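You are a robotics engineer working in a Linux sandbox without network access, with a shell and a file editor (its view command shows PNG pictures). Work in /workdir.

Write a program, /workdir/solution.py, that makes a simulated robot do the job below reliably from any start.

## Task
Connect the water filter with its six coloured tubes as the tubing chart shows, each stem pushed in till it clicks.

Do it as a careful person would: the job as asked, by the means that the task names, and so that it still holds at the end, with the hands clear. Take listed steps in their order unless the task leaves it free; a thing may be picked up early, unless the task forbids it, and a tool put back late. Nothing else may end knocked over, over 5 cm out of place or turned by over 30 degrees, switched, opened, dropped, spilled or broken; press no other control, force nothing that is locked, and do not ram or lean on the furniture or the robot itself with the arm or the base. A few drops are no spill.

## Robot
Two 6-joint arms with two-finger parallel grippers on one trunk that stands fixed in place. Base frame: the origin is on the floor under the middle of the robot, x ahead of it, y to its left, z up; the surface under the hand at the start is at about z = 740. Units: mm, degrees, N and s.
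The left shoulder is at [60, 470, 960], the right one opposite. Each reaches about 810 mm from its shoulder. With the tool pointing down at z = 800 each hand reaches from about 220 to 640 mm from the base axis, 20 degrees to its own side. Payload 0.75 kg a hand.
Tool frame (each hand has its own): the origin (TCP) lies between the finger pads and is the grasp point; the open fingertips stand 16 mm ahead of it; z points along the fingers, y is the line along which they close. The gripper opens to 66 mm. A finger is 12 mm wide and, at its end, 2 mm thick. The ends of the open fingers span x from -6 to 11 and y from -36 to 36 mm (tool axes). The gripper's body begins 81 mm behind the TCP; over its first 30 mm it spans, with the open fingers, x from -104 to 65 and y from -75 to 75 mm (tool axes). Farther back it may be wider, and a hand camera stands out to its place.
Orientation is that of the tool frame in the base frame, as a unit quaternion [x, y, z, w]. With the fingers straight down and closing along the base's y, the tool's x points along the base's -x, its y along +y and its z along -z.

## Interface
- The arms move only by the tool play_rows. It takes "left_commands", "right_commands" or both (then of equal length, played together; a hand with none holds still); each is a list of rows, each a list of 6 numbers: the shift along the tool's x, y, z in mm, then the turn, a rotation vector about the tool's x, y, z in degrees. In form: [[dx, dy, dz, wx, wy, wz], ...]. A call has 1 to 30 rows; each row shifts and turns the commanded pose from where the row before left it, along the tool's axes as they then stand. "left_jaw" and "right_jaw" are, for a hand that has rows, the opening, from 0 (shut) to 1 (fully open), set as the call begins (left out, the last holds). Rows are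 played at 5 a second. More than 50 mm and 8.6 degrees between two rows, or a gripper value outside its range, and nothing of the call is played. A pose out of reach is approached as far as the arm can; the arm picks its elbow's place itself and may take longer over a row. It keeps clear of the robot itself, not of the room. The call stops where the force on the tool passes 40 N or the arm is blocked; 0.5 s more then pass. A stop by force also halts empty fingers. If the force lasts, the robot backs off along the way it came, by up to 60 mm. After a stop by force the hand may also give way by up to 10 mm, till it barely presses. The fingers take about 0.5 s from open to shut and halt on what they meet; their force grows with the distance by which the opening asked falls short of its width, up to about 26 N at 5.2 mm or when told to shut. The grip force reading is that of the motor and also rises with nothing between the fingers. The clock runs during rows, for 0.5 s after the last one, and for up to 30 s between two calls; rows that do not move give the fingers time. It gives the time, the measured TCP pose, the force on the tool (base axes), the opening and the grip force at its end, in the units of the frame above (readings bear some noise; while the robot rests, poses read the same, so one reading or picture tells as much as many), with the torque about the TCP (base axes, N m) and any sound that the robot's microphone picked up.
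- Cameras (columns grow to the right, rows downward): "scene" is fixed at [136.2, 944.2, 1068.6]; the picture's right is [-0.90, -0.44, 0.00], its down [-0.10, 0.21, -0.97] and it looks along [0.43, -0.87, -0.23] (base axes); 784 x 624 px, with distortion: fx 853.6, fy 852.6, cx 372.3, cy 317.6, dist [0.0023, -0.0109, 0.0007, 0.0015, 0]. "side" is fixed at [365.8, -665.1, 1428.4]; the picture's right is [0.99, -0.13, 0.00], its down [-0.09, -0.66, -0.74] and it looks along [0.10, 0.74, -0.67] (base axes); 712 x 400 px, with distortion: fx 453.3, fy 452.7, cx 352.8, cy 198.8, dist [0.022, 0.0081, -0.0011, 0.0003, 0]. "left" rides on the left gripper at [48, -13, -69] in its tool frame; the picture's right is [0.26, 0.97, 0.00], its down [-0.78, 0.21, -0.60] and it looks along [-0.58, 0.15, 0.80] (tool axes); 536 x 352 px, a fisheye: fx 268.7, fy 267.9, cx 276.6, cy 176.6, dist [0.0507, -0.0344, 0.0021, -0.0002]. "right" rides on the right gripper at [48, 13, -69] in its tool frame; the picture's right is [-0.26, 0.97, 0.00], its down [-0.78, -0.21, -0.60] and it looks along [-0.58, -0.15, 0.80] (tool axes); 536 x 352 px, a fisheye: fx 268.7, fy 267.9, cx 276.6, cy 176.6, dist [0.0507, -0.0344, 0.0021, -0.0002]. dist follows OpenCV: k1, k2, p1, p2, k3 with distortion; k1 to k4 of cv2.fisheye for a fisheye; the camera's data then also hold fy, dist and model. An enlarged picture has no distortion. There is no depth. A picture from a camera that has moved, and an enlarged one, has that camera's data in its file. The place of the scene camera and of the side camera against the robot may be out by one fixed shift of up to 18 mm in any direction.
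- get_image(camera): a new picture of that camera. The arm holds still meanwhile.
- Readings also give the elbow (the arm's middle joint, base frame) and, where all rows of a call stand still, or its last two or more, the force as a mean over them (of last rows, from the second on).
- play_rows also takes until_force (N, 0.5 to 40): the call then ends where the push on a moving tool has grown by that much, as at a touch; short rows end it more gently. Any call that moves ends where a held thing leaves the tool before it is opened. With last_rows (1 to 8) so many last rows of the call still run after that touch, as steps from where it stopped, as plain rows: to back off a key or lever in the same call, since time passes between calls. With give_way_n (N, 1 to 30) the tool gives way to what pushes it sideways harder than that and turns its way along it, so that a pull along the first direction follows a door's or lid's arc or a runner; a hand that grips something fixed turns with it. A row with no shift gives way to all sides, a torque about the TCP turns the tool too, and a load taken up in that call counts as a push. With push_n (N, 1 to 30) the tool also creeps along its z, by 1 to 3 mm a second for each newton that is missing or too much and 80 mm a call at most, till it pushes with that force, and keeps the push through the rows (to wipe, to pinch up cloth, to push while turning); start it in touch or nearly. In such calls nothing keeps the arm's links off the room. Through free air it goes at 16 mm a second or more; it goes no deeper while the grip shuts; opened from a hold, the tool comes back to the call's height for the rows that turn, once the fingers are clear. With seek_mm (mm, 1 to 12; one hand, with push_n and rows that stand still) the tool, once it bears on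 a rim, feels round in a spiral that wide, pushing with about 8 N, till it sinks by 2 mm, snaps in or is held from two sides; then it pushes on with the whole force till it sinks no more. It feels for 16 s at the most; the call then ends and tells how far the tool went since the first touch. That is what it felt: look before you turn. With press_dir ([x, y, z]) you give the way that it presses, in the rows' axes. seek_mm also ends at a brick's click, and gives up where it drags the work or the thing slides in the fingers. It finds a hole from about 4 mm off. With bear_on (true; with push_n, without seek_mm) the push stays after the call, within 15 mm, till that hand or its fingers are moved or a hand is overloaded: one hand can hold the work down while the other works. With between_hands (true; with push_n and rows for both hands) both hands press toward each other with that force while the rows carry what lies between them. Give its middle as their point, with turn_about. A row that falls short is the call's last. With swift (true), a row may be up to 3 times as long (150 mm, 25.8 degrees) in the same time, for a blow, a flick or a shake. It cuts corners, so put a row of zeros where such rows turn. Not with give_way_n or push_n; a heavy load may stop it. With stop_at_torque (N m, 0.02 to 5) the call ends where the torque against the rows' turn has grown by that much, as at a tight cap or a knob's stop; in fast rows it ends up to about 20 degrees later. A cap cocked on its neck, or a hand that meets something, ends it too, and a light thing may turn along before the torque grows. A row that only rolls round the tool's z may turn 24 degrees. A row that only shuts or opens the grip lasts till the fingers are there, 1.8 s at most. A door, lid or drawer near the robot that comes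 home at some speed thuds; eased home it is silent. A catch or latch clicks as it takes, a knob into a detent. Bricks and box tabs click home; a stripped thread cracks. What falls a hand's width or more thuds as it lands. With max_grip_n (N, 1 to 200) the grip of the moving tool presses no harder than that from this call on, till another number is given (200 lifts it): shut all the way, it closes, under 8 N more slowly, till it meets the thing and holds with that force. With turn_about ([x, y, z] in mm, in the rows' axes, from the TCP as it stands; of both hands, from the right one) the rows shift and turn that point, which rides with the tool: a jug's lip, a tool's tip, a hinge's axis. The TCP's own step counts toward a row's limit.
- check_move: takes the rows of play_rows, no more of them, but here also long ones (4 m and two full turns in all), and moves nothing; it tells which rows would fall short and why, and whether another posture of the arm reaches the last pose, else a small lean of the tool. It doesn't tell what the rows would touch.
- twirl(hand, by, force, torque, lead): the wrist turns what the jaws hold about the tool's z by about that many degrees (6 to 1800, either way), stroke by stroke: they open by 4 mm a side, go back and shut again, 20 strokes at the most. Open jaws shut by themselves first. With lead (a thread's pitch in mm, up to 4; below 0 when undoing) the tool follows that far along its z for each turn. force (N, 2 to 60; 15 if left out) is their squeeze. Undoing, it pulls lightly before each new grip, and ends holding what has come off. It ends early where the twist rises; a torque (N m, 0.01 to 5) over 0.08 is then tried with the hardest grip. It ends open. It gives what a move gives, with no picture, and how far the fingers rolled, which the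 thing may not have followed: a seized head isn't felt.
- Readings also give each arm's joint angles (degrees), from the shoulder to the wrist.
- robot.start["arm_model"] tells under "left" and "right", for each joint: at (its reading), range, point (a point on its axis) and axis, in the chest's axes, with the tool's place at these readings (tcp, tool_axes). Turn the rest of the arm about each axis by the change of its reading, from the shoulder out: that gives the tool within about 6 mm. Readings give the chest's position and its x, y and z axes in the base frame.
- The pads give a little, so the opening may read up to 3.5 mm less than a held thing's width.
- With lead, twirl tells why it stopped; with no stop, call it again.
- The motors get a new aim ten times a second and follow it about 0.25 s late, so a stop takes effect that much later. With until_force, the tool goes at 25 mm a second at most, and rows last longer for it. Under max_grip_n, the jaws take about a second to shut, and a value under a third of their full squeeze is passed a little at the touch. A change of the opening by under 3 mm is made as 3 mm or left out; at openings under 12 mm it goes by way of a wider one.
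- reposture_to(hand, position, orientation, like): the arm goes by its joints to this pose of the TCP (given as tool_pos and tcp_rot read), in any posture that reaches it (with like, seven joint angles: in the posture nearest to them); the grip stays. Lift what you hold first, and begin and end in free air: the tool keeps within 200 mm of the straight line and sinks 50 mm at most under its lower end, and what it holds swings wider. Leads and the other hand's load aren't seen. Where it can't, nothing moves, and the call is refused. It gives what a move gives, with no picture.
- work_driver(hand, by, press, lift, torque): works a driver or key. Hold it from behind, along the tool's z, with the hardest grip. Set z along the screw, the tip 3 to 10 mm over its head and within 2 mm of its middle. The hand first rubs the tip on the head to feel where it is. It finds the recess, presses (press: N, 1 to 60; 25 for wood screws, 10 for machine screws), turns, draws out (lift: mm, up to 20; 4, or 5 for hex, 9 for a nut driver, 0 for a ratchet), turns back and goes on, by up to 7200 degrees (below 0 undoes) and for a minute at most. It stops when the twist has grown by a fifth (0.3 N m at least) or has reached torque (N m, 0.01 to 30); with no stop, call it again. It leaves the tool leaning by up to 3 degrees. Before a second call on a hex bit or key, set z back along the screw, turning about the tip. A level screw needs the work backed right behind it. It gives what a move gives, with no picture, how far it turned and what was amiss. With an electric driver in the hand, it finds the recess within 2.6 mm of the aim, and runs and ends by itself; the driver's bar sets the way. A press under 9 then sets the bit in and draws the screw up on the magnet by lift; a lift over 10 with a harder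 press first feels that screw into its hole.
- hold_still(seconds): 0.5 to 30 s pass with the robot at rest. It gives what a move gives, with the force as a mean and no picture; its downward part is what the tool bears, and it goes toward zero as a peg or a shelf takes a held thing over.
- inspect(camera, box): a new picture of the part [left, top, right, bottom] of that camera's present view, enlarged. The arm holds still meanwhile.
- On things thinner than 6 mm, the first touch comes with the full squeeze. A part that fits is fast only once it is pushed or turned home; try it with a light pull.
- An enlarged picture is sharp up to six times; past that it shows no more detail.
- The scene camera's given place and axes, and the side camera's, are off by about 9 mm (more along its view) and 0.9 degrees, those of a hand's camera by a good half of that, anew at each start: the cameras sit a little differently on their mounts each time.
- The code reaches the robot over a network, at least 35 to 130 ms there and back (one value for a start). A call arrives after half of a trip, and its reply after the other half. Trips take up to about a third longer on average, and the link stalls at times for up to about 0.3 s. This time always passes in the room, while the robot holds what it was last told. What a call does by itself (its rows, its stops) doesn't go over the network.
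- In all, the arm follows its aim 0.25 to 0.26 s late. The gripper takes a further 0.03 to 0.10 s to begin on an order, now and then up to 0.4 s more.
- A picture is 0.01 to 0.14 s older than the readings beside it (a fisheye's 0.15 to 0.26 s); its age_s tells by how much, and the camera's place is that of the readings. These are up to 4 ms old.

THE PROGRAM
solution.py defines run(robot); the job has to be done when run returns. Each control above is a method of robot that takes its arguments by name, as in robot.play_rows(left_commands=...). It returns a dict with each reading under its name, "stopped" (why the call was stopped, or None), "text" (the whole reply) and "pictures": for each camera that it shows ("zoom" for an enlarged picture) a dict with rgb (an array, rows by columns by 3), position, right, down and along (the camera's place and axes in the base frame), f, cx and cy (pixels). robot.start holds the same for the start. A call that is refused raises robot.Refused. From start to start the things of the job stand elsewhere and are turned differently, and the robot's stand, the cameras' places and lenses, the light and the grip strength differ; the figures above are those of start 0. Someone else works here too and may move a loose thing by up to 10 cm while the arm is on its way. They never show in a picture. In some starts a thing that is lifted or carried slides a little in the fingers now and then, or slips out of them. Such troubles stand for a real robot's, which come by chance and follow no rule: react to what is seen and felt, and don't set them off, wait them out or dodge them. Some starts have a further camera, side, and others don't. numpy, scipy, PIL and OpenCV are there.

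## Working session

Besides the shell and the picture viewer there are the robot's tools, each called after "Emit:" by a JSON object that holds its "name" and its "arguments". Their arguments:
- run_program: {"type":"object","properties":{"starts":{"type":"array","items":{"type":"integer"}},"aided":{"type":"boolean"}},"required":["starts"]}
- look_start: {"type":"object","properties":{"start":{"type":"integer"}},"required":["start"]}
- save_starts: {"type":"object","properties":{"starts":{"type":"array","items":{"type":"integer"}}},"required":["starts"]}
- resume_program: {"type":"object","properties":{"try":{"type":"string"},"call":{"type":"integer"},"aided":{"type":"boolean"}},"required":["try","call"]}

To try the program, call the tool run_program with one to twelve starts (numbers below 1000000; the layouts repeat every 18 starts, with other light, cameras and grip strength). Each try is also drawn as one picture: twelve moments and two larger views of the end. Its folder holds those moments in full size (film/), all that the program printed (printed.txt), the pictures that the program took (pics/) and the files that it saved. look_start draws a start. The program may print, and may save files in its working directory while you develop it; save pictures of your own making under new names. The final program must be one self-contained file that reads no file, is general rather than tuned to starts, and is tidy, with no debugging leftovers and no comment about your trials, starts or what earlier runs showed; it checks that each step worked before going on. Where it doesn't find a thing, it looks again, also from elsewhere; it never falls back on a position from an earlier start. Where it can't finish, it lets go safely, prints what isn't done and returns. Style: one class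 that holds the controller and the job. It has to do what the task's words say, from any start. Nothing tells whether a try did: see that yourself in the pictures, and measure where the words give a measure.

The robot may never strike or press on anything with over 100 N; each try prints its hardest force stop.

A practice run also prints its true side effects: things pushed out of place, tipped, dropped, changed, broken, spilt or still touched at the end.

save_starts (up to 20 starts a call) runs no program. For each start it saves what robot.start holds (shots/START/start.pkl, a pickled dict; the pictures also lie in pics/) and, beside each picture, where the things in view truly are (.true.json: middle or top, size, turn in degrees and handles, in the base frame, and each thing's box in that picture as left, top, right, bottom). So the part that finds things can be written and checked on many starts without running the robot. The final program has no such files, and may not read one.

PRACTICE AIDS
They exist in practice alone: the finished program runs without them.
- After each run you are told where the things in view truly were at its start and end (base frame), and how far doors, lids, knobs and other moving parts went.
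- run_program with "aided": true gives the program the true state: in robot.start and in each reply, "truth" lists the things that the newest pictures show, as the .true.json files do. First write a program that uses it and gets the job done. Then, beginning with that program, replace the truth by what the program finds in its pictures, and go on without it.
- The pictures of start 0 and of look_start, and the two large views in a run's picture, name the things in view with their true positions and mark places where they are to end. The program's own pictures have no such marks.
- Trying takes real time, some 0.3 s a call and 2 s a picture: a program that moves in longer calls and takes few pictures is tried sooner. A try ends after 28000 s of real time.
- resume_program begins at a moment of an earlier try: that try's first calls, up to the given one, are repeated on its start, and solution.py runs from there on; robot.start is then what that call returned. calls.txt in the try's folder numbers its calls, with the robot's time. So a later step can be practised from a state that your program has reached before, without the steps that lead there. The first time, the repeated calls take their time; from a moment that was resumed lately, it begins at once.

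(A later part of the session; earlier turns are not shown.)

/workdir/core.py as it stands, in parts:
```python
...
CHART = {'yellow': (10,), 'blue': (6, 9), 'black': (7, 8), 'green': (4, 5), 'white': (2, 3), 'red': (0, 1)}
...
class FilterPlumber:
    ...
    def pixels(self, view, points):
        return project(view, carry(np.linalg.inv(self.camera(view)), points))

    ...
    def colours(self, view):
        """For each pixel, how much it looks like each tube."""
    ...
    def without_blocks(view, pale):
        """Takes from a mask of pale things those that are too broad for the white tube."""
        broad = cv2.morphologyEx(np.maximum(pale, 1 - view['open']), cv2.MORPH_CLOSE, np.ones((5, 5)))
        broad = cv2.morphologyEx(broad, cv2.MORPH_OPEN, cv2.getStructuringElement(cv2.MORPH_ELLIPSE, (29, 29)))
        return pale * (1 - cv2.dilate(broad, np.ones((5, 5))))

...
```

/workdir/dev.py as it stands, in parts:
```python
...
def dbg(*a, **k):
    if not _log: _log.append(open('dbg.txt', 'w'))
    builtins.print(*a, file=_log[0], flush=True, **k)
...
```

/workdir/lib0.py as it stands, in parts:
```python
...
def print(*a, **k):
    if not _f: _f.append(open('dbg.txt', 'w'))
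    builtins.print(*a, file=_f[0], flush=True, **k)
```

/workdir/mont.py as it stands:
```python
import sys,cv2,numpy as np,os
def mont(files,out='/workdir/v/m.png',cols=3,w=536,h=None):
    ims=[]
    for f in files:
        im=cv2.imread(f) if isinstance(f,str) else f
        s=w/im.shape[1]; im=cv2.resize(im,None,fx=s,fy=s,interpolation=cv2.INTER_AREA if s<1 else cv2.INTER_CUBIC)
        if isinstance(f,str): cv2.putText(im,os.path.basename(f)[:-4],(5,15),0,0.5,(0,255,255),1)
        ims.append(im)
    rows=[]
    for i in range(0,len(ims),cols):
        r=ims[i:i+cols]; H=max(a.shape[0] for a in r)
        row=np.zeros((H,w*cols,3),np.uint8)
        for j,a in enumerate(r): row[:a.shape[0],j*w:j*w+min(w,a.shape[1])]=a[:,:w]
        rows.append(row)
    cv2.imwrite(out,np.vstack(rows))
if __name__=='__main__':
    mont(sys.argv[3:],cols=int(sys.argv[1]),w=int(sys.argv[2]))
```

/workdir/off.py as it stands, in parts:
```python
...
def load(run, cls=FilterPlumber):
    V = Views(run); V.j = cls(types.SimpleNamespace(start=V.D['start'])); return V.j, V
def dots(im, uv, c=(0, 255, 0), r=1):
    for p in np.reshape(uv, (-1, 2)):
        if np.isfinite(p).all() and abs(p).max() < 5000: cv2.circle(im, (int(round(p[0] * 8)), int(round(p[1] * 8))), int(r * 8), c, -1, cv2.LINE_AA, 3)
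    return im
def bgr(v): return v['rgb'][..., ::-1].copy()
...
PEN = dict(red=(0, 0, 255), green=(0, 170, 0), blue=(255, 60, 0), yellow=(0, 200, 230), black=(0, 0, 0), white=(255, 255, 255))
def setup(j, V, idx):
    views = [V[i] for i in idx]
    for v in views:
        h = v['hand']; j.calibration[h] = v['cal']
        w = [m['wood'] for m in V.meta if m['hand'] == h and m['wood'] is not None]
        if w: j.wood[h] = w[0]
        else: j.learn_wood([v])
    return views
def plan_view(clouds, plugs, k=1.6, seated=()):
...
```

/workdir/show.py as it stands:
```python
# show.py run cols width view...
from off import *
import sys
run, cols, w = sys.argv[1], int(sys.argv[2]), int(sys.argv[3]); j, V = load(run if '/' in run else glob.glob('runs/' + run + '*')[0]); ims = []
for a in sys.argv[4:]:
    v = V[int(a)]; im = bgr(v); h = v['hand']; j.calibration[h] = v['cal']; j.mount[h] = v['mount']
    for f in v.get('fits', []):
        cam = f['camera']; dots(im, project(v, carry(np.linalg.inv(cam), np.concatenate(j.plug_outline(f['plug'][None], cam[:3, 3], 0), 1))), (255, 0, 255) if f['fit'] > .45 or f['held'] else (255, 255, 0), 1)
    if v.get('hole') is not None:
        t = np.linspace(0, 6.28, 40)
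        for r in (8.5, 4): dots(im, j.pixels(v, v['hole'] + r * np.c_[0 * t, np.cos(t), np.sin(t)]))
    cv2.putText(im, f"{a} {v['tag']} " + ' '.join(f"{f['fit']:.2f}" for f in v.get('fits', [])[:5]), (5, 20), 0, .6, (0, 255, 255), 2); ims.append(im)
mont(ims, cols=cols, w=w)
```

```bash
cd /workdir; cat > brief.sh <<'E'
#!/bin/bash
grep -v "hole -\?0.0 -\?[01]\.. -\?[01]\..$\|gap -1" $1/dbg.txt | sed 's/: the force on.*//; s/ grip [-0-9. ]* F/ F/' | cut -c1-150 | awk '/ held /{h=$0; next} /gap -5/{print h} /push [1235] /&&!/CLICK/{next} {print}'
E
./brief.sh runs/024_start0
```

```text
fingers left 0.72 -0.1 -2.5 -6.9
cal left 29 0.15 0.42 520.2 421.1 739.8 | 0.1 0.0 -0.0 0.2 -0.1 -0.3 0.1 | 3.1 0.4 -0.9 0.2 0.5 3.2
fingers right 0.75 3.0 -2.5 -0.8
cal right 29 0.27 0.66 518.2 420.6 744.6 | -0.0 -0.0 -0.3 -0.3 -0.3 0.5 0.6 | 2.9 -0.9 -0.9 0.3 0.6 -4.4
STEP 0 views 22-28 call 58 t 68 cpu 8 seated []
SHIFT yellow port 10 cost 6 at -161 -650 5 -1 0 grip 0 right 8 0 0 26 -> -202 -635 16
  grip 5.2 call 65
STEP 1 views 29-35 call 86 t 119 cpu 8 seated []
CONNECT yellow port 10 cost 9 at -164 -625 9 20 0 grip 2 right 18 -10 -2 26
  v36 take yellow -161.8 -626.4 8.0 18.7 -1.2 fit 0.69
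  v37 take yellow -162.0 -626.3 8.5 18.5 -1.7 fit 0.70
  grip 14.0 call 97
  v39 held yellow 1.6 0.2 -12.5 -0.3 -16.8 fit 0.45 tip -28.4 0.0 20.6 w 14.0
     gap -5 tip 1.2 0.2 -0.7 F -18 -8 5
  v41 held yellow 2.0 0.0 -13.0 0.0 -13.7 fit 0.47 tip -29.2 0.0 19.6 w 13.9
     gap -5 tip 1.7 0.2 -0.2 F -18 -9 5
  v42 held yellow 2.1 -0.0 -13.0 0.1 -12.4 fit 0.49 tip -29.4 0.0 19.0 w 13.8
     gap -5 tip 3.4 -0.1 -0.2 F -12 -8 1
      push 7 tip 10.1 0.0 -0.1 F -16 -4 3 
      push 9 tip 11.0 0.0 -0.0 F -22 -6 3 
      push 12 tip 11.5 0.1 0.0 F -28 -7 2 
      push 17 tip 14.5 -0.1 0.0 F -32 -7 0 
   STOP 140 stopped in row 3 (right hand)
      push 22 tip 16.7 -0.2 0.6 F -37 -7 -0 CLICK
RESULT yellow 10 True call 145
STEP 2 views 43-49 call 160 t 215 cpu 9 seated [10]
SHIFT blue port 9 cost 42 at -141 -227 8 -18 0 grip 0 left 8 0 0 26 -> -200 -391 16
  grip 4.9 call 166
STEP 3 views 50-56 call 190 t 271 cpu 9 seated [10]
SHIFT blue port 6 cost 53 at -216 -248 3 13 0 grip 1 left 8 0 0 20 -> -226 -309 16
  grip 5.2 call 197
STEP 4 views 57-63 call 218 t 322 cpu 9 seated [10]
SHIFT blue port 9 cost 58 at -225 -398 7 -2 0 grip 0 right 8 0 0 26 -> -229 -578 14
  grip 5.5 call 224
STEP 5 views 64-70 call 248 t 379 cpu 9 seated [10]
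CONNECT black port 8 cost 58 at -60 -498 13 6 -4 grip 3 right 18 -10 -2 26
  v71 take black -58.7 -497.7 9.7 4.0 -0.8 fit 0.59
  v72 take black -58.5 -497.8 9.7 3.5 -1.5 fit 0.55
  grip 13.9 call 259
  v74 held black 0.9 -0.1 -14.0 1.4 -18.3 fit 0.32 tip -27.5 0.5 22.8 w 13.8
     gap -5 tip 4.1 0.2 -0.0 F -16 -15 3
      push 7 tip 11.3 0.4 0.1 F -23 -16 2 
      push 9 tip 14.4 0.4 0.1 F -25 -17 2 CLICK
RESULT black 8 True call 284
STEP 6 views 76-82 call 299 t 452 cpu 9 seated [8, 10]
SHIFT black port 7 cost 55 at -68 -423 10 22 0 grip 3 right 18 10 0 26 -> -126 -441 17
  grip 5.3 call 306
STEP 7 views 83-89 call 327 t 504 cpu 8 seated [8, 10]
CONNECT blue port 9 cost 41 at -155 -581 7 -2 -0 grip 25 right 23 -30 3 26
  v90 take blue -151.9 -582.9 5.9 -3.9 -0.4 fit 0.72
  v91 take blue -152.3 -582.5 6.4 -3.7 -0.3 fit 0.69
  grip 13.9 call 338
  v93 held blue -3.2 -0.1 -16.5 -1.0 -23.6 fit 0.56 tip -22.5 -0.6 27.7 w 13.9
     gap -5 tip 4.4 0.2 -0.1 F -12 -7 3
      push 7 tip 11.9 0.3 0.3 F -18 -6 3 
      push 9 tip 13.8 0.1 0.1 F -19 -6 3 
      push 12 tip 16.8 -0.0 0.3 F -24 -9 2 CLICK
RESULT blue 9 True call 364
STEP 8 views 95-101 call 379 t 577 cpu 9 seated [8, 9, 10]
SHIFT blue port 6 cost 41 at -191 -493 15 64 0 grip 0 right 8 0 0 26 -> -183 -455 23
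  grip 0.0 call 386
STEP 9 views 102-108 call 406 t 627 cpu 9 seated [8, 9, 10]
CONNECT blue port 6 cost 33 at -162 -427 12 68 -0 grip 13 left 18 -30 3 20
  v109 take blue -159.0 -426.0 6.7 67.6 -0.8 fit 0.70
  v110 take blue -158.9 -426.0 6.7 67.7 -0.9 fit 0.74
  grip 14.2 call 416
  v112 held blue -3.0 -0.2 -15.6 -0.5 -18.2 fit 0.34 tip -23.6 -0.4 24.4 w 14.0
     gap -5 tip 3.2 -0.8 -0.6 F -14 11 2
  v114 held blue -2.9 -0.2 -15.9 -0.7 -17.4 fit 0.35 tip -23.8 -0.5 24.3 w 14.0
     gap -5 tip 3.4 -0.2 -0.8 F -14 11 2
      push 7 tip 11.3 -0.1 -1.1 F -19 12 1 
      push 9 tip 12.7 -0.1 -1.1 F -25 13 2 
      push 12 tip 13.7 -0.1 -1.3 F -30 14 2 
      push 17 tip 17.0 0.1 0.1 F -31 11 1 
   STOP 449 stopped in row 3 (left hand)
      push 22 tip 19.7 -0.2 0.0 F -37 13 2 CLICK
RESULT blue 6 True call 454
STEP 10 views 115-121 call 469 t 717 cpu 9 seated [6, 8, 9, 10]
CONNECT white port 3 cost 57 at -72 -20 11 25 -5 grip 1 left 13 0 -2 26
  v122 take white -71.1 -19.2 9.2 25.8 -2.8 fit 0.66
  v123 take white -71.0 -19.1 8.7 25.8 -2.0 fit 0.66
  grip 13.7 call 480
    hole None
RESULT white 3 False call 496
STEP 11 views 126-132 call 511 t 784 cpu 10 seated [6, 8, 9, 10]
CONNECT white port 2 cost 63 at -114 -95 10 28 -4 grip 1 left 18 0 -2 26
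  v133 take white -113.7 -95.3 9.5 29.2 -5.2 fit 0.69
  v134 take white -113.6 -95.2 9.3 29.3 -5.3 fit 0.66
  grip 14.2 call 522
  v136 held white 3.1 0.2 -11.8 0.2 -13.5 fit 0.36 tip -30.3 0.3 18.3 w 14.0
     gap -5 tip 4.4 0.2 -0.2 F -7 3 4
      push 7 tip 11.0 0.2 -0.1 F -23 9 3 
      push 9 tip 11.9 0.5 -0.3 F -23 6 3 
      push 12 tip 13.0 0.3 -0.2 F -30 10 2 
      push 17 tip 16.8 0.5 0.1 F -28 6 0 CLICK
RESULT white 2 True call 549
STEP 12 views 138-144 call 564 t 860 cpu 9 seated [2, 6, 8, 9, 10]
CONNECT green port 4 cost 47 at -44 -329 11 -14 -2 grip 2 left 18 10 -2 26
  v145 take green -41.2 -329.5 6.9 -14.5 -1.5 fit 0.62
  v146 take green -41.0 -329.5 7.9 -13.9 -2.6 fit 0.47
  grip 14.0 call 575
  v148 held green 2.6 0.2 -14.1 0.2 -15.0 fit 0.45 tip -29.7 0.3 21.3 w 13.9
     gap -5 tip 3.7 0.1 -0.9 F -11 8 2
      push 7 tip 11.6 0.2 -1.5 F -18 8 2 
      push 9 tip 12.4 0.2 -1.3 F -22 9 1 
      push 12 tip 13.2 0.7 -1.3 F -29 12 1 
      push 17 tip 14.0 0.4 -1.4 F -28 7 0 
      push 22 tip 15.5 0.6 -1.3 F -37 10 -2 
   STOP 599 stopped in row 2 (left hand)
      push 27 tip 18.1 0.6 -1.3 F 3 -2 3 CLICK
RESULT green 4 True call 604
STEP 13 views 150-156 call 619 t 939 cpu 9 seated [2, 4, 6, 8, 9, 10]
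CONNECT green port 5 cost 47 at -56 -371 11 -32 -2 grip 13 left 23 -10 -5 20
  v157 take green -53.1 -371.4 7.7 -31.9 -1.6 fit 0.64
  v158 take green -52.7 -371.9 7.0 -31.8 -1.0 fit 0.63
  grip 14.6 call 630
  v160 held green 2.9 0.0 -14.7 0.2 -22.2 fit 0.50 tip -28.8 0.1 25.3 w 14.6
     gap -5 tip 3.2 -0.0 -0.4 F -14 15 1
  v162 held green 2.8 -0.0 -14.7 0.4 -22.3 fit 0.50 tip -28.7 0.2 25.3 w 14.6
     gap -5 tip 3.2 0.2 -0.6 F -16 17 3
  v163 held green 2.9 -0.0 -14.6 0.5 -20.8 fit 0.51 tip -29.1 0.2 24.5 w 14.6
     gap -5 tip 1.7 -1.0 0.2 F -16 16 2
  v164 held green 2.9 -0.0 -14.6 0.5 -20.6 fit 0.51 tip -29.1 0.2 24.4 w 14.6
     gap -5 tip 2.7 -0.2 -0.9 F -17 18 3
  v165 held green 2.8 -0.0 -14.5 0.6 -19.8 fit 0.50 tip -29.2 0.2 24.0 w 14.6
     gap -5 tip 4.3 0.8 -0.4 F -13 16 1
      push 7 tip 12.6 0.6 -0.6 F -21 16 1 
      push 9 tip 14.0 0.7 -0.6 F -25 17 1 
      push 12 tip 16.1 0.7 -0.5 F -25 15 0 
      push 17 tip 17.9 0.9 -0.9 F -33 16 0 CLICK
RESULT green 5 True call 697
STEP 14 views 166-172 call 712 t 1057 cpu 8 seated [2, 4, 5, 6, 8, 9, 10]
SHIFT white port 3 cost 64 at -88 -208 7 -15 0 grip 0 left 8 0 0 26 -> -137 -192 14
  grip 5.2 call 719
STEP 15 views 173-179 call 740 t 1106 cpu 9 seated [2, 4, 5, 6, 8, 9, 10]
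CONNECT white port 3 cost 65 at -38 -243 12 -25 -6 grip 22 left 23 -10 -2 20
  v180 take white -37.6 -242.1 10.3 -24.9 -3.8 fit 0.53
  v181 take white -37.3 -242.5 9.6 -25.0 -3.3 fit 0.57
  grip 13.3 call 751
RESULT white 3 False call 757
STEP 16 views 182-188 call 772 t 1158 cpu 9 seated [2, 4, 5, 6, 8, 9, 10]
SHIFT black port 7 cost 74 at -54 -411 7 19 0 grip 7 left 8 -20 0 20 -> -112 -438 14
  grip 5.5 call 779
STEP 17 views 189-195 call 800 t 1209 cpu 7 seated [2, 4, 5, 6, 8, 9, 10]
CONNECT black port 7 cost 68 at -64 -402 17 34 -9 grip 11 right 23 10 -2 20
  v196 take black -61.7 -402.0 10.7 32.9 -2.1 fit 0.44
  v197 take black -60.3 -401.0 8.3 32.7 -0.7 fit 0.53
  grip 14.6 call 810
  v199 held black 2.3 0.1 -13.2 0.3 -22.3 fit 0.43 tip -28.2 0.2 23.8 w 14.6
     gap -5 tip 3.9 0.0 0.2 F -14 -13 4
      push 7 tip 11.2 0.2 0.3 F -23 -15 4 
      push 9 tip 12.6 0.3 0.3 F -22 -13 5 
      push 12 tip 14.2 0.1 0.5 F -22 -9 2 
      push 17 tip 16.5 0.3 0.6 F -29 -10 1 CLICK
RESULT black 7 True call 837
```

View /workdir/runs/024_start0/film.png

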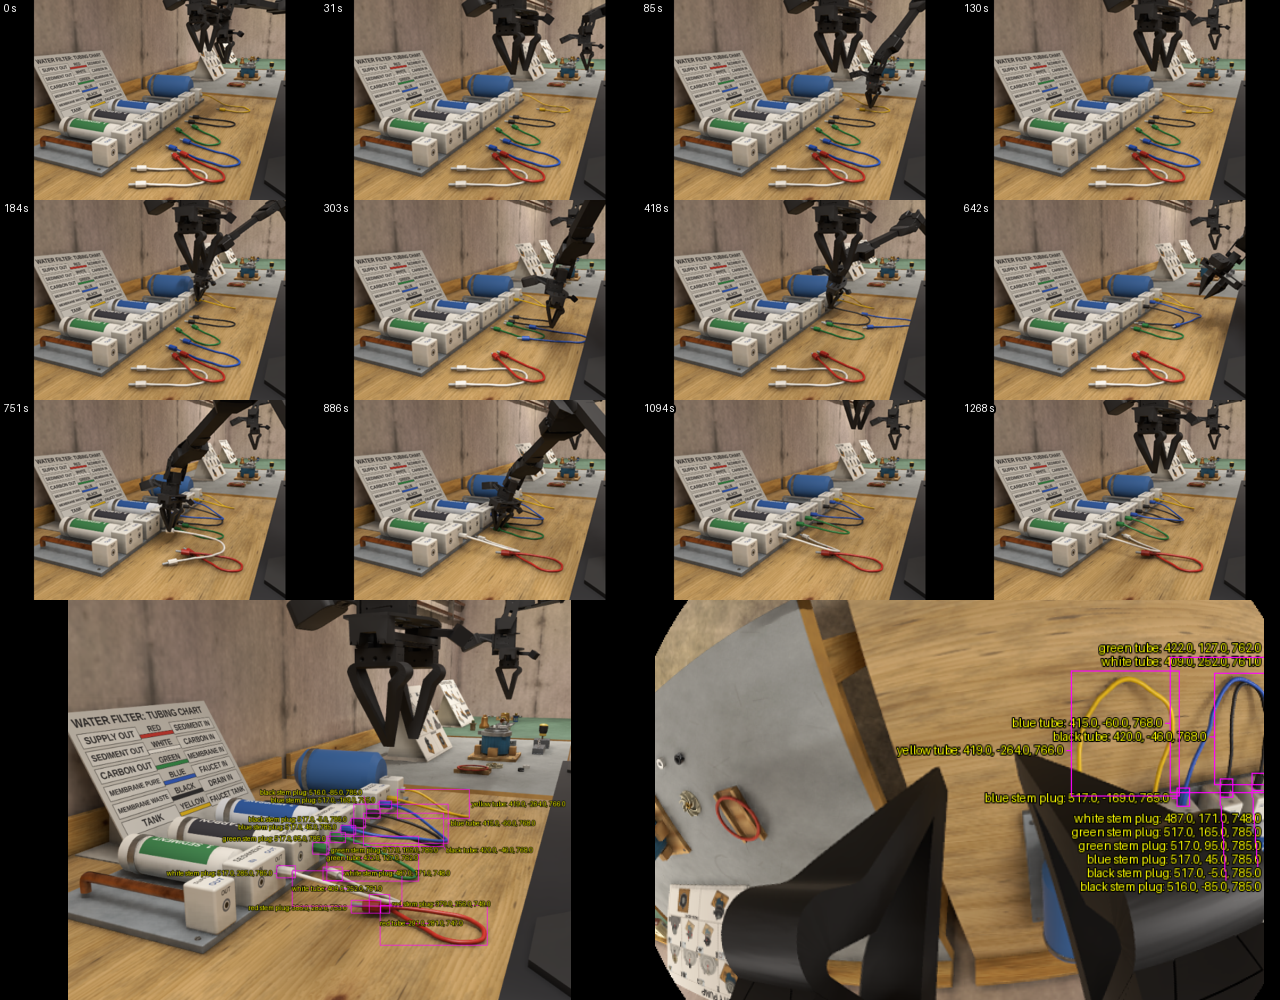

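```bash
cd /workdir; ./brief.sh runs/024_start1 | grep -v "take .* fit 0.[5-9]" | awk '/push (7|9|12) /&&!/CLICK/{next} /STOP/{printf "S "; next} {print}'
```

```text
fingers left 0.73 -3.6 0.0 -6.1
cal left 31 0.26 1.37 564.4 368.1 734.4 | -0.2 0.0 0.3 0.8 -0.3 0.9 1.5 | 4.5 0.6 1.1 0.5 -0.0 -0.5
fingers right 0.72 -3.0 0.9 -5.7
cal right 25 0.19 0.46 547.6 379.5 738.2 | 0.0 0.0 -0.9 -0.2 0.7 3.1 1.7 | 3.5 -0.0 -0.3 0.3 0.0 2.6
STEP 0 views 22-28 call 58 t 68 cpu 7 seated []
CONNECT yellow port 10 cost -13 at -144 -662 8 4 1 grip 3 right 18 -10 0 26
  grip 14.1 call 69
  v32 held yellow -0.3 -0.2 -13.1 -0.5 -16.1 fit 0.41 tip -26.6 -0.4 20.9 w 13.7
     gap -5 tip 3.6 0.1 -0.7 F -15 -7 1
      push 17 tip 15.1 -0.5 -0.5 F -27 -5 0 
S       push 22 tip 17.2 -0.1 -0.9 F -36 -7 -2 CLICK
RESULT yellow 10 True call 97
STEP 1 views 34-40 call 112 t 143 cpu 8 seated [10]
SHIFT blue port 9 cost 47 at -119 -264 12 48 0 grip 0 left 8 0 0 26 -> -245 -383 18
  grip 5.0 call 118
STEP 2 views 41-47 call 142 t 200 cpu 7 seated [10]
CONNECT blue port 9 cost 51 at -199 -383 11 -3 0 grip 15 right 13 0 -5 26
  grip 13.7 call 152
  v51 held blue 7.1 -0.9 -15.5 1.3 -12.8 fit 0.29 tip -34.4 -0.3 21.7 w 13.7
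     gap -5 tip 3.4 1.2 -1.7 F -14 -8 2
S       push 17 tip 19.6 -0.1 -3.0 F -36 -12 -2 CLICK
RESULT blue 9 True call 179
STEP 3 views 53-59 call 194 t 276 cpu 7 seated [9, 10]
CONNECT blue port 6 cost 22 at -181 -410 13 77 -5 grip 17 right 23 20 3 20
  grip 14.5 call 205
  v63 held blue -6.2 0.1 -12.1 0.1 -22.7 fit 0.46 tip -19.7 0.1 22.9 w 14.5
     gap -5 tip 4.4 0.5 -1.1 F -18 -16 1
S S S       push 17 tip 15.3 0.9 -1.3 F -26 -8 5 
      push 22 tip 16.1 -0.0 -1.4 F -29 -5 7 
S       push 27 tip 15.3 0.9 -1.4 F -35 -8 9 
S       push 32 tip 15.4 1.0 -1.6 F 5 5 2 
RESULT blue 6 False call 235
STEP 4 views 65-71 call 250 t 356 cpu 8 seated [9, 10]
CONNECT blue port 6 cost 47 at -14 -376 47 1 10 grip 31 left 23 -20 3 20
  v72 take blue -9.0 -376.3 41.6 3.6 9.9 fit 0.33
  v73 take blue -9.2 -376.0 41.3 3.4 7.5 fit 0.31
  grip 14.1 call 260
S S S       push 17 tip 18.6 0.5 -0.6 F -39 20 7 
      push 22 tip 19.4 1.1 -1.2 F -22 -5 8 
S       push 27 tip 18.7 0.7 -0.6 F -42 15 5 
S       push 32 tip 18.8 0.5 -0.5 F -33 5 0 
RESULT blue 6 False call 276
STEP 5 views 74-80 call 291 t 419 cpu 7 seated [9, 10]
CONNECT green port 4 cost 56 at -78 -323 9 -25 -2 grip 2 left 18 0 -2 26
  grip 13.7 call 302
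  v84 held green 1.0 0.3 -12.2 -0.1 -16.7 fit 0.48 tip -27.8 0.2 20.2 w 13.7
     gap -5 tip 4.1 -0.0 -0.9 F -16 11 2
      push 12 tip 16.3 0.2 -1.1 F -29 12 0 CLICK
RESULT green 4 True call 328
STEP 6 views 86-92 call 343 t 493 cpu 7 seated [4, 9] REOPENED {10}
CONNECT yellow port 10 cost -22 at -18 -639 54 1 5 grip 6 right 18 0 0 20
  v93 take yellow -10.7 -639.9 44.3 -1.3 4.5 fit 0.36
  v94 take yellow -9.5 -639.9 42.9 2.4 8.5 fit 0.40
  grip 13.9 call 353
S S       push 17 tip 19.2 0.3 1.4 F -35 -9 5 
S       push 22 tip 19.9 0.4 1.3 F -36 -4 5 
S       push 27 tip 19.8 0.4 1.3 F -37 -4 -0 
S       push 32 tip 19.8 0.3 1.2 F -43 -4 -3 
RESULT yellow 10 False call 369
STEP 7 views 95-101 call 384 t 553 cpu 7 seated [4, 9]
CONNECT yellow port 10 cost -3 at -13 -640 45 -1 11 grip 10 right 13 0 -2 20
  v103 take yellow -8.1 -640.6 41.4 2.4 10.7 fit 0.47
  grip 13.9 call 395
S       push 17 tip 19.9 0.6 1.1 F -37 -7 7 
S       push 22 tip 21.7 0.2 1.3 F -34 -6 2 
RESULT yellow 10 False call 409
STEP 8 views 104-110 call 424 t 612 cpu 7 seated [4, 9]
CONNECT yellow port 10 cost 8 at -17 -639 52 5 8 grip 6 right 18 0 0 20
  v111 take yellow -9.8 -640.4 43.3 -0.7 6.5 fit 0.39
  v112 take yellow -9.2 -640.4 42.7 -0.7 6.4 fit 0.47
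  grip 13.7 call 435
S       push 17 tip 18.8 -0.2 0.6 F -38 -8 6 
S       push 22 tip 19.0 -0.2 0.6 F -34 -5 4 
S       push 27 tip 19.3 -0.2 0.5 F -38 -8 0 
S       push 32 tip 21.3 -0.3 0.8 F 4 1 2 
RESULT yellow 10 False call 451
STEP 9 views 113-119 call 466 t 674 cpu 8 seated [4, 9]
CONNECT yellow port 10 cost 30 at -12 -640 44 1 12 grip 13 right 13 0 -2 20
  v120 take yellow -8.0 -640.0 41.6 2.5 5.9 fit 0.49
  v121 take yellow -8.1 -640.1 41.5 2.6 6.3 fit 0.42
  grip 13.7 call 477
RESULT yellow 10 False call 489
STEP 10 views 122-128 call 504 t 732 cpu 7 seated [4, 9]
CONNECT yellow port 10 cost 38 at -12 -640 44 2 11 grip 6 right 13 0 -2 20
  v129 take yellow -8.1 -640.6 40.8 3.6 12.9 fit 0.49
  v130 take yellow -8.7 -640.4 41.5 3.3 14.3 fit 0.38
  grip 13.9 call 515
S       push 17 tip 19.4 0.9 2.8 F -39 -8 7 
S       push 22 tip 21.0 1.0 3.2 F -34 -8 -0 
RESULT yellow 10 False call 529
STEP 11 views 131-137 call 544 t 792 cpu 8 seated [4, 9]
SHIFT green port 5 cost 55 at -107 -352 4 -43 0 grip 2 left 18 0 0 26 -> -130 -289 14
  grip 5.0 call 550
STEP 12 views 138-144 call 571 t 841 cpu 9 seated [4, 9]
CONNECT yellow port 10 cost 54 at -11 -641 43 2 10 grip 7 right 18 -10 -2 20
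  v145 take yellow -8.0 -640.9 42.1 2.7 7.7 fit 0.46
  v146 take yellow -7.1 -641.2 41.1 3.4 8.2 fit 0.40
  grip 14.3 call 581
S RESULT yellow 10 False call 593
STEP 13 views 147-153 call 608 t 899 cpu 9 seated [4, 9]
CONNECT black port 7 cost 61 at -146 -476 8 -23 1 grip 11 right 13 0 0 26
  grip 13.7 call 619
  v157 held black 2.1 -0.3 -12.4 -0.3 -14.4 fit 0.34 tip -29.2 -0.5 19.3 w 13.7
     gap -5 tip 2.7 1.1 -0.2 F -18 -14 4
  v159 held black 2.2 -0.5 -13.2 -0.3 -12.6 fit 0.39 tip -29.6 -0.6 19.3 w 13.7
     gap -5 tip 2.8 -0.3 -0.3 F -18 -13 4
  v160 held black 1.7 -0.4 -13.2 -0.0 -11.2 fit 0.48 tip -29.2 -0.4 18.6 w 13.7
     gap -5 tip 2.2 2.4 0.3 F -21 -14 3
  v161 held black 1.8 -0.2 -13.5 0.3 -11.8 fit 0.42 tip -29.2 -0.1 19.2 w 13.7
     gap -5 tip 4.2 1.0 -1.6 F -17 -12 2
S       push 12 tip 18.5 1.6 -1.7 F -33 -14 3 CLICK
RESULT black 7 True call 675
STEP 14 views 162-168 call 690 t 1004 cpu 7 seated [4, 7, 9]
CONNECT black port 8 cost 29 at -47 -532 8 -23 -2 grip 4 right 23 10 3 26
  grip 13.9 call 701
  v172 held black -3.7 -0.6 -11.9 0.7 -23.3 fit 0.40 tip -22.0 -0.3 22.9 w 13.7
     gap -5 tip 3.2 -0.1 -0.9 F -17 -13 2
      push 12 tip 16.3 -0.8 -1.2 F -26 -12 -1 CLICK
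RESULT black 8 True call 727
STEP 15 views 174-180 call 742 t 1076 cpu 7 seated [4, 7, 9] REOPENED {8}
CONNECT black port 8 cost 44 at -18 -506 47 -8 -7 grip 20 right 18 0 -5 20
  v181 take black -12.3 -505.4 47.2 -10.0 -9.6 fit 0.22
  v182 take black -12.4 -505.4 47.7 -9.8 -13.0 fit 0.22
  grip 14.9 call 753
S       push 17 tip 16.4 -3.2 -3.7 F -3 11 9 
S       push 22 tip 17.0 -2.4 -3.4 F -33 -9 2 
S       push 27 tip 17.2 -2.8 -3.5 F -31 -5 -0 
S       push 32 tip 17.7 -2.4 -3.5 F -37 -6 -1 
RESULT black 8 False call 769
STEP 16 views 183-189 call 784 t 1139 cpu 8 seated [4, 7, 9]
CONNECT yellow port 10 cost 69 at -15 -640 48 3 12 grip 7 right 13 0 -2 20
  v190 take yellow -8.4 -640.5 41.5 -0.0 10.3 fit 0.47
  v191 take yellow -8.1 -640.5 41.2 4.5 13.8 fit 0.40
  grip 13.9 call 795
S       push 17 tip 19.9 0.6 2.3 F -29 -3 4 
S       push 22 tip 21.0 1.2 2.6 F -38 -6 3 
RESULT yellow 10 False call 809
STEP 17 views 192-198 call 824 t 1199 cpu 7 seated [4, 7, 9]
CONNECT black port 8 cost 37 at -11 -505 45 -7 5 grip 6 right 18 0 -2 20
  v199 take black -9.7 -505.1 44.0 -3.1 4.3 fit 0.38
  v200 take black -9.4 -505.1 43.9 -5.0 3.6 fit 0.32
  grip 13.9 call 835
S S S       push 17 tip 18.6 -0.8 0.4 F -33 -14 2 
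S       push 22 tip 19.8 -1.3 0.3 F -33 -14 3 
S       push 27 tip 19.8 -1.2 0.2 F -37 -7 3 
S       push 32 tip 22.8 -1.1 1.2 F -38 -6 2 
RESULT black 8 False call 851
```

```bash
cd /workdir; cat > t21.py <<'E'
from off import *
import sys,re
for run in sys.argv[1:]:
    D=pickle.load(open(run+'/D.pkl','rb'))
    for n,(name,k,r) in enumerate(D['calls'],1):
        m=re.findall(r'sound.*',r['text'])
        if m: print(n,name,m)
D=pickle.load(open('runs/024_start1/D.pkl','rb'))
last=None
for n,(name,k,r) in enumerate(D['calls'],1):
    T=r.get('truth')
    if T:
        s=[ (t['name'][:5],t.get('middle')) for t in T if 'plug' in t['name'] and t['middle'][2]>775 and t['name'][:4] in('blue',)]
        if s and s!=last: print(n,name,s); last=s
E
python3 t21.py runs/024_start0 runs/024_start1
```

```text
Traceback (most recent call last):
  File "/workdir/t21.py", line 13, in <module>
    s=[ (t['name'][:5],t.get('middle')) for t in T if 'plug' in t['name'] and t['middle'][2]>775 and t['name'][:4] in('blue',)]
                                                                              ~^^^^^^^^^^
KeyError: 'middle'
```

```bash
cd /workdir; python3 show.py runs/024_start1 4 380 63 72 73 93 94 181 182 200 >/dev/null; cp v/m.png v/a.png; python3 show.py runs/024_start0 4 380 122 123 124 125 180 181 160 165
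```

```text
(no output)
```

View /workdir/v/a.png

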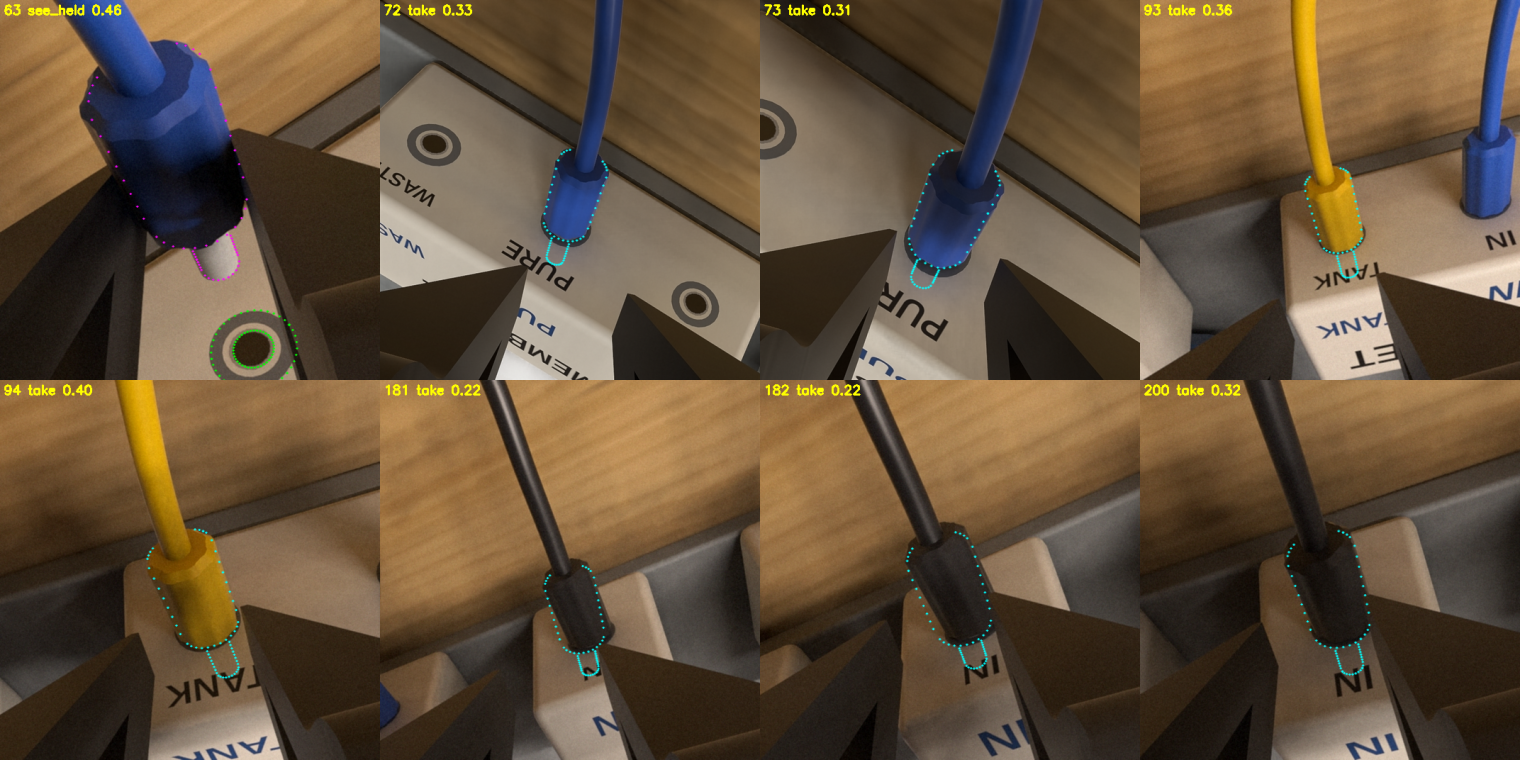

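View /workdir/v/m.png

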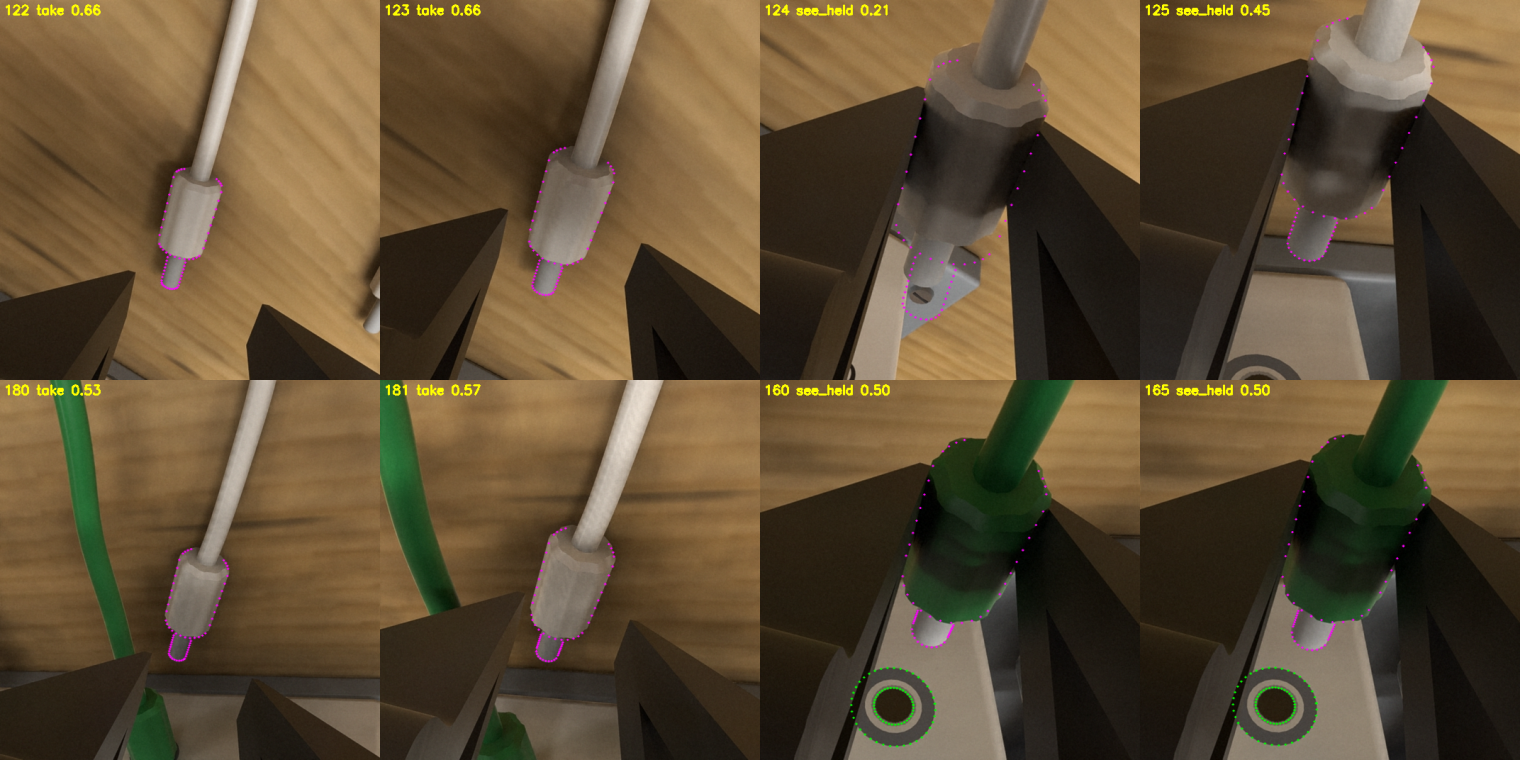

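```bash
cd /workdir; cat > t21.py <<'E'
from off import *
import sys,re
D=pickle.load(open('runs/024_start1/D.pkl','rb'))
for n,(name,k,r) in enumerate(D['calls'],1):
    if 'snap' in r['text'] or 'sound' in r['text'] or 'heard' in r['text']: print(n,name,[l for l in r['text'].split('\n') if 'snap' in l or 'sound' in l or 'heard' in l], [a for a in r if 'sound' in a])
last=None
for n,(name,k,r) in enumerate(D['calls'],1):
    T=r.get('truth')
    if T:
        s=[ t.get('middle') for t in T if t['name']=='blue stem plug' and t.get('middle') and t['middle'][2]>775 and t['middle'][1]>-100 and t['middle'][0]>550]
        if s and s!=last: print(n,name,s); last=s
print(T[0])
E
python3 t21.py; cat > pv.py <<'E'
# pv.py run step...  : plan views of logged surveys
from off import *
import sys
run=sys.argv[1]; D=pickle.load(open(run+'/D.pkl','rb')); ims=[]
for k in sys.argv[2:]:
    s=D['steps'][int(k)]; im=plan_view({c:p.astype(float) for c,p in s['tubes'].items()},s['plugs'],1.1,s['seated'])[:430]
    st=s['step']
    if st:
        p=st[2][1]; top=lambda p:(int((170-p[1])*1.1),int((120-p[0])*1.1)); cv2.circle(im,top(p),14,(0,255,255),2)
        if len(st[2])>4: cv2.arrowedLine(im,top(p),top(st[2][4][:3,3]),(0,255,255),1)
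    cv2.putText(im,f"{k} {st and (st[1],st[2][0],st[2][2])}",(5,420),0,.7,(0,255,255),2); ims.append(im)
mont(ims,cols=2,w=780)
E
python3 pv.py runs/024_start0 0 2 3 5 6 8 14 17
```

```text
92 play_rows ['heard: snap'] []
174 play_rows ['heard: snap'] []
323 play_rows ['heard: snap'] []
670 play_rows ['heard: snap'] []
722 play_rows ['heard: snap'] []
{'name': 'red tube', 'centre': [429.0, 263.0, 744.0], 'corners': [[368.0, 247.0, 743.0], [505.0, 223.0, 747.0], [510.0, 291.0, 747.0], [377.0, 291.0, 743.0]], 'top_z': 747.0}
```

View /workdir/v/m.png

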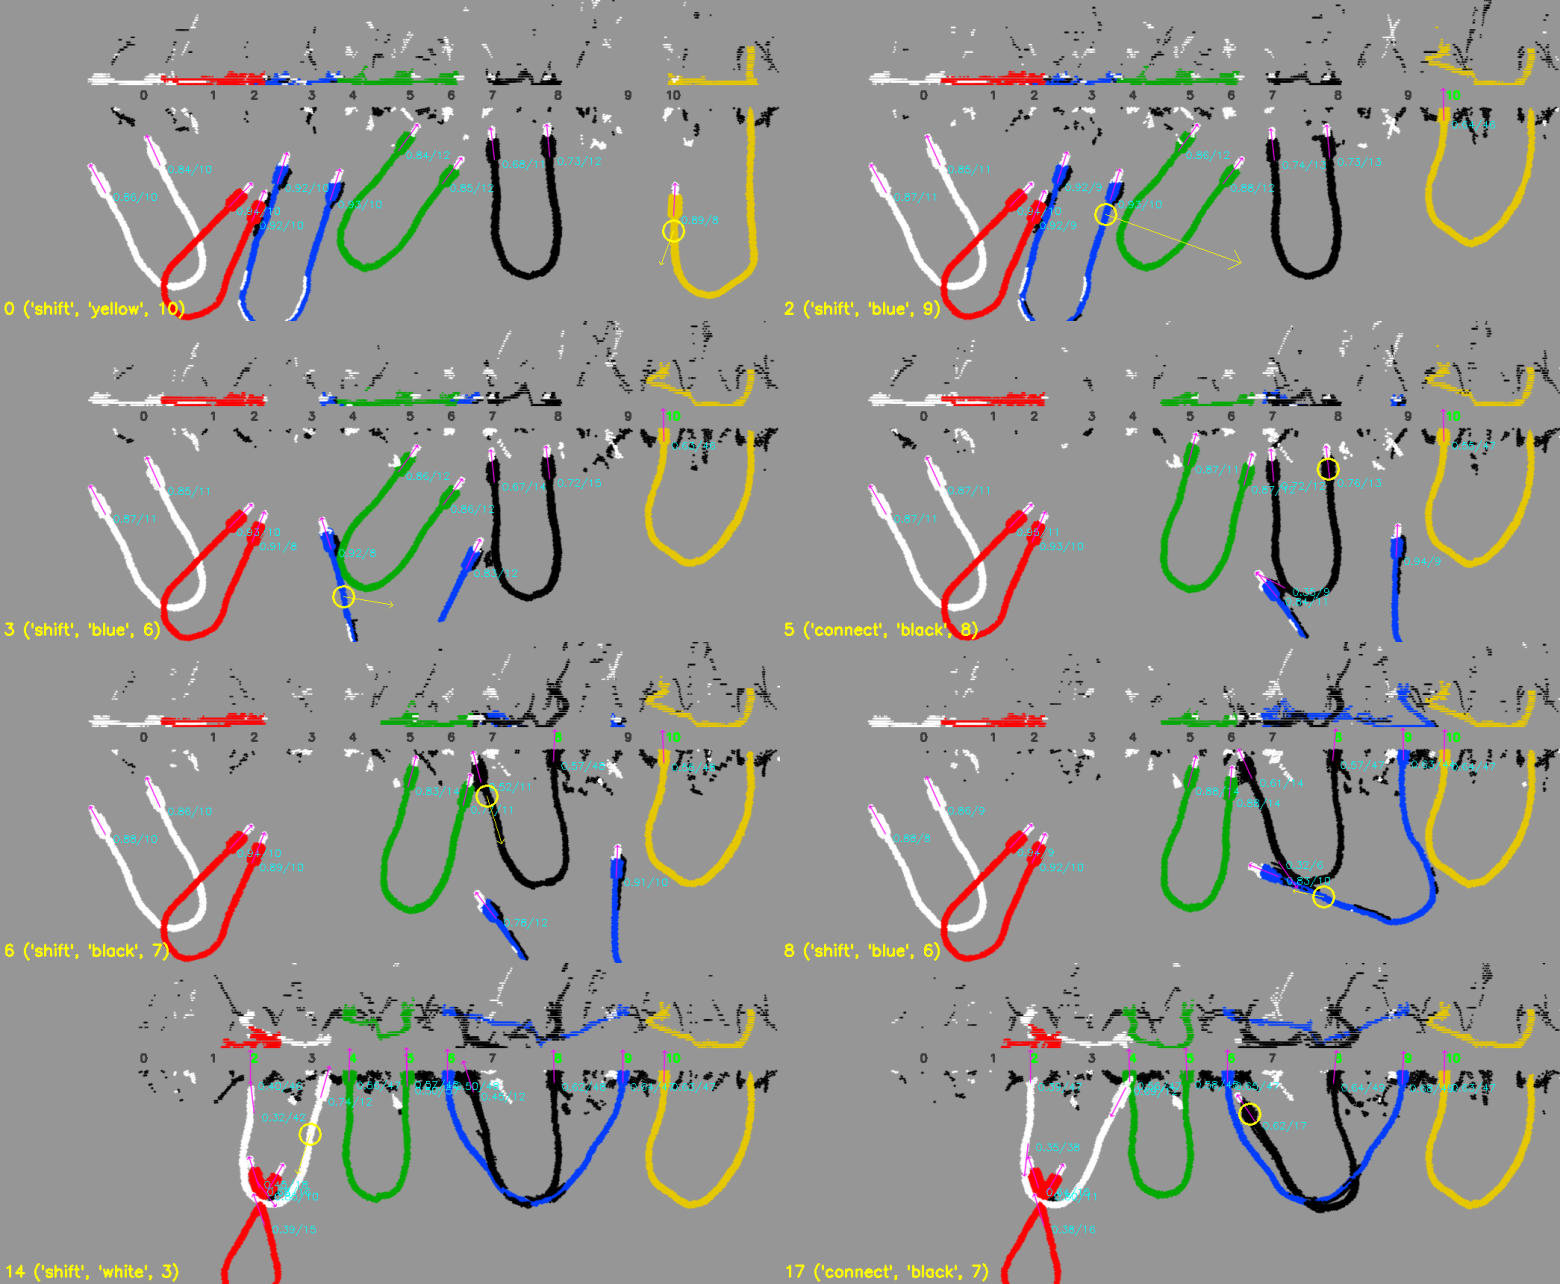

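```bash
cd /workdir; ls -la --time-style=full-iso runs/024_start*/ | head -30; ls -la --time-style=full-iso runs/024_start0/pics | sed -n '4p;$p'; cat > t22.py <<'E'
from off import *
import sys
j,V=load(sys.argv[1]); ims=[]
for i in sys.argv[2:]:
    v=setup(j,V,[int(i)])[0]; C=j.colours(v); im=bgr(v); ims.append(im.copy())
    m=np.full_like(im,128)
    for c in CHART:
        a=C[c]*v['open']
        if c=='white': a=j.without_blocks(v,a)
        m[a>.5]=PEN[c]
    dots(m,j.pixels(v,np.array([[-11,y,0] for y in range(-800,100,10)],float)),(255,0,255),1)
    ims.append(m)
mont(ims,cols=4,w=390)
E
python3 t22.py runs/024_start0 24 26 191 192 193 194
```

```text
runs/024_start0/:
total 7672
drwxr-xr-x  4 agent agent    4096 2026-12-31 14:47:13.798276325 +0000 .
drwxr-xr-x 35 agent agent    4096 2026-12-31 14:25:02.442227665 +0000 ..
-rw-r--r--  1 agent agent 6139649 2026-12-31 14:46:50.266275465 +0000 D.pkl
-rw-r--r--  1 agent agent   18189 1970-01-01 00:00:00.000000000 +0000 calls.txt
-rw-r--r--  1 agent agent   12803 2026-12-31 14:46:49.259537697 +0000 dbg.txt
drwxr-xr-x  2 agent agent    4096 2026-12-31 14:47:13.714276322 +0000 film
-rw-r--r--  1 agent agent 1571226 1970-01-01 00:00:00.000000000 +0000 film.png
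drwxr-xr-x  2 agent agent   20480 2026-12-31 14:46:25.664272173 +0000 pics
-rw-r--r--  1 agent agent     158 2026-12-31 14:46:50.274275465 +0000 printed.txt
-rw-r--r--  1 agent agent   63349 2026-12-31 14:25:02.448279039 +0000 solution.py

runs/024_start1/:
total 7540
drwxr-xr-x  4 agent agent    4096 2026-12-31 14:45:15.654272007 +0000 .
drwxr-xr-x 35 agent agent    4096 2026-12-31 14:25:02.442227665 +0000 ..
-rw-r--r--  1 agent agent 6134448 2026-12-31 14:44:56.310271300 +0000 D.pkl
-rw-r--r--  1 agent agent   18478 1970-01-01 00:00:00.000000000 +0000 calls.txt
-rw-r--r--  1 agent agent   23207 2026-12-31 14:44:55.225010084 +0000 dbg.txt
drwxr-xr-x  2 agent agent    4096 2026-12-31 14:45:15.566272004 +0000 film
-rw-r--r--  1 agent agent 1425592 1970-01-01 00:00:00.000000000 +0000 film.png
drwxr-xr-x  2 agent agent   20480 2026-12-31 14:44:31.661671248 +0000 pics
-rw-r--r--  1 agent agent     399 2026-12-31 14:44:56.314271300 +0000 printed.txt
-rw-r--r--  1 agent agent   63349 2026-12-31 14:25:02.420374611 +0000 solution.py
-rw-r--r-- 1 agent agent    273 1970-01-01 00:00:00.000000000 +0000 000_left.json
-rw-r--r-- 1 agent agent 309707 1970-01-01 00:00:00.000000000 +0000 880_zoom.png
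```

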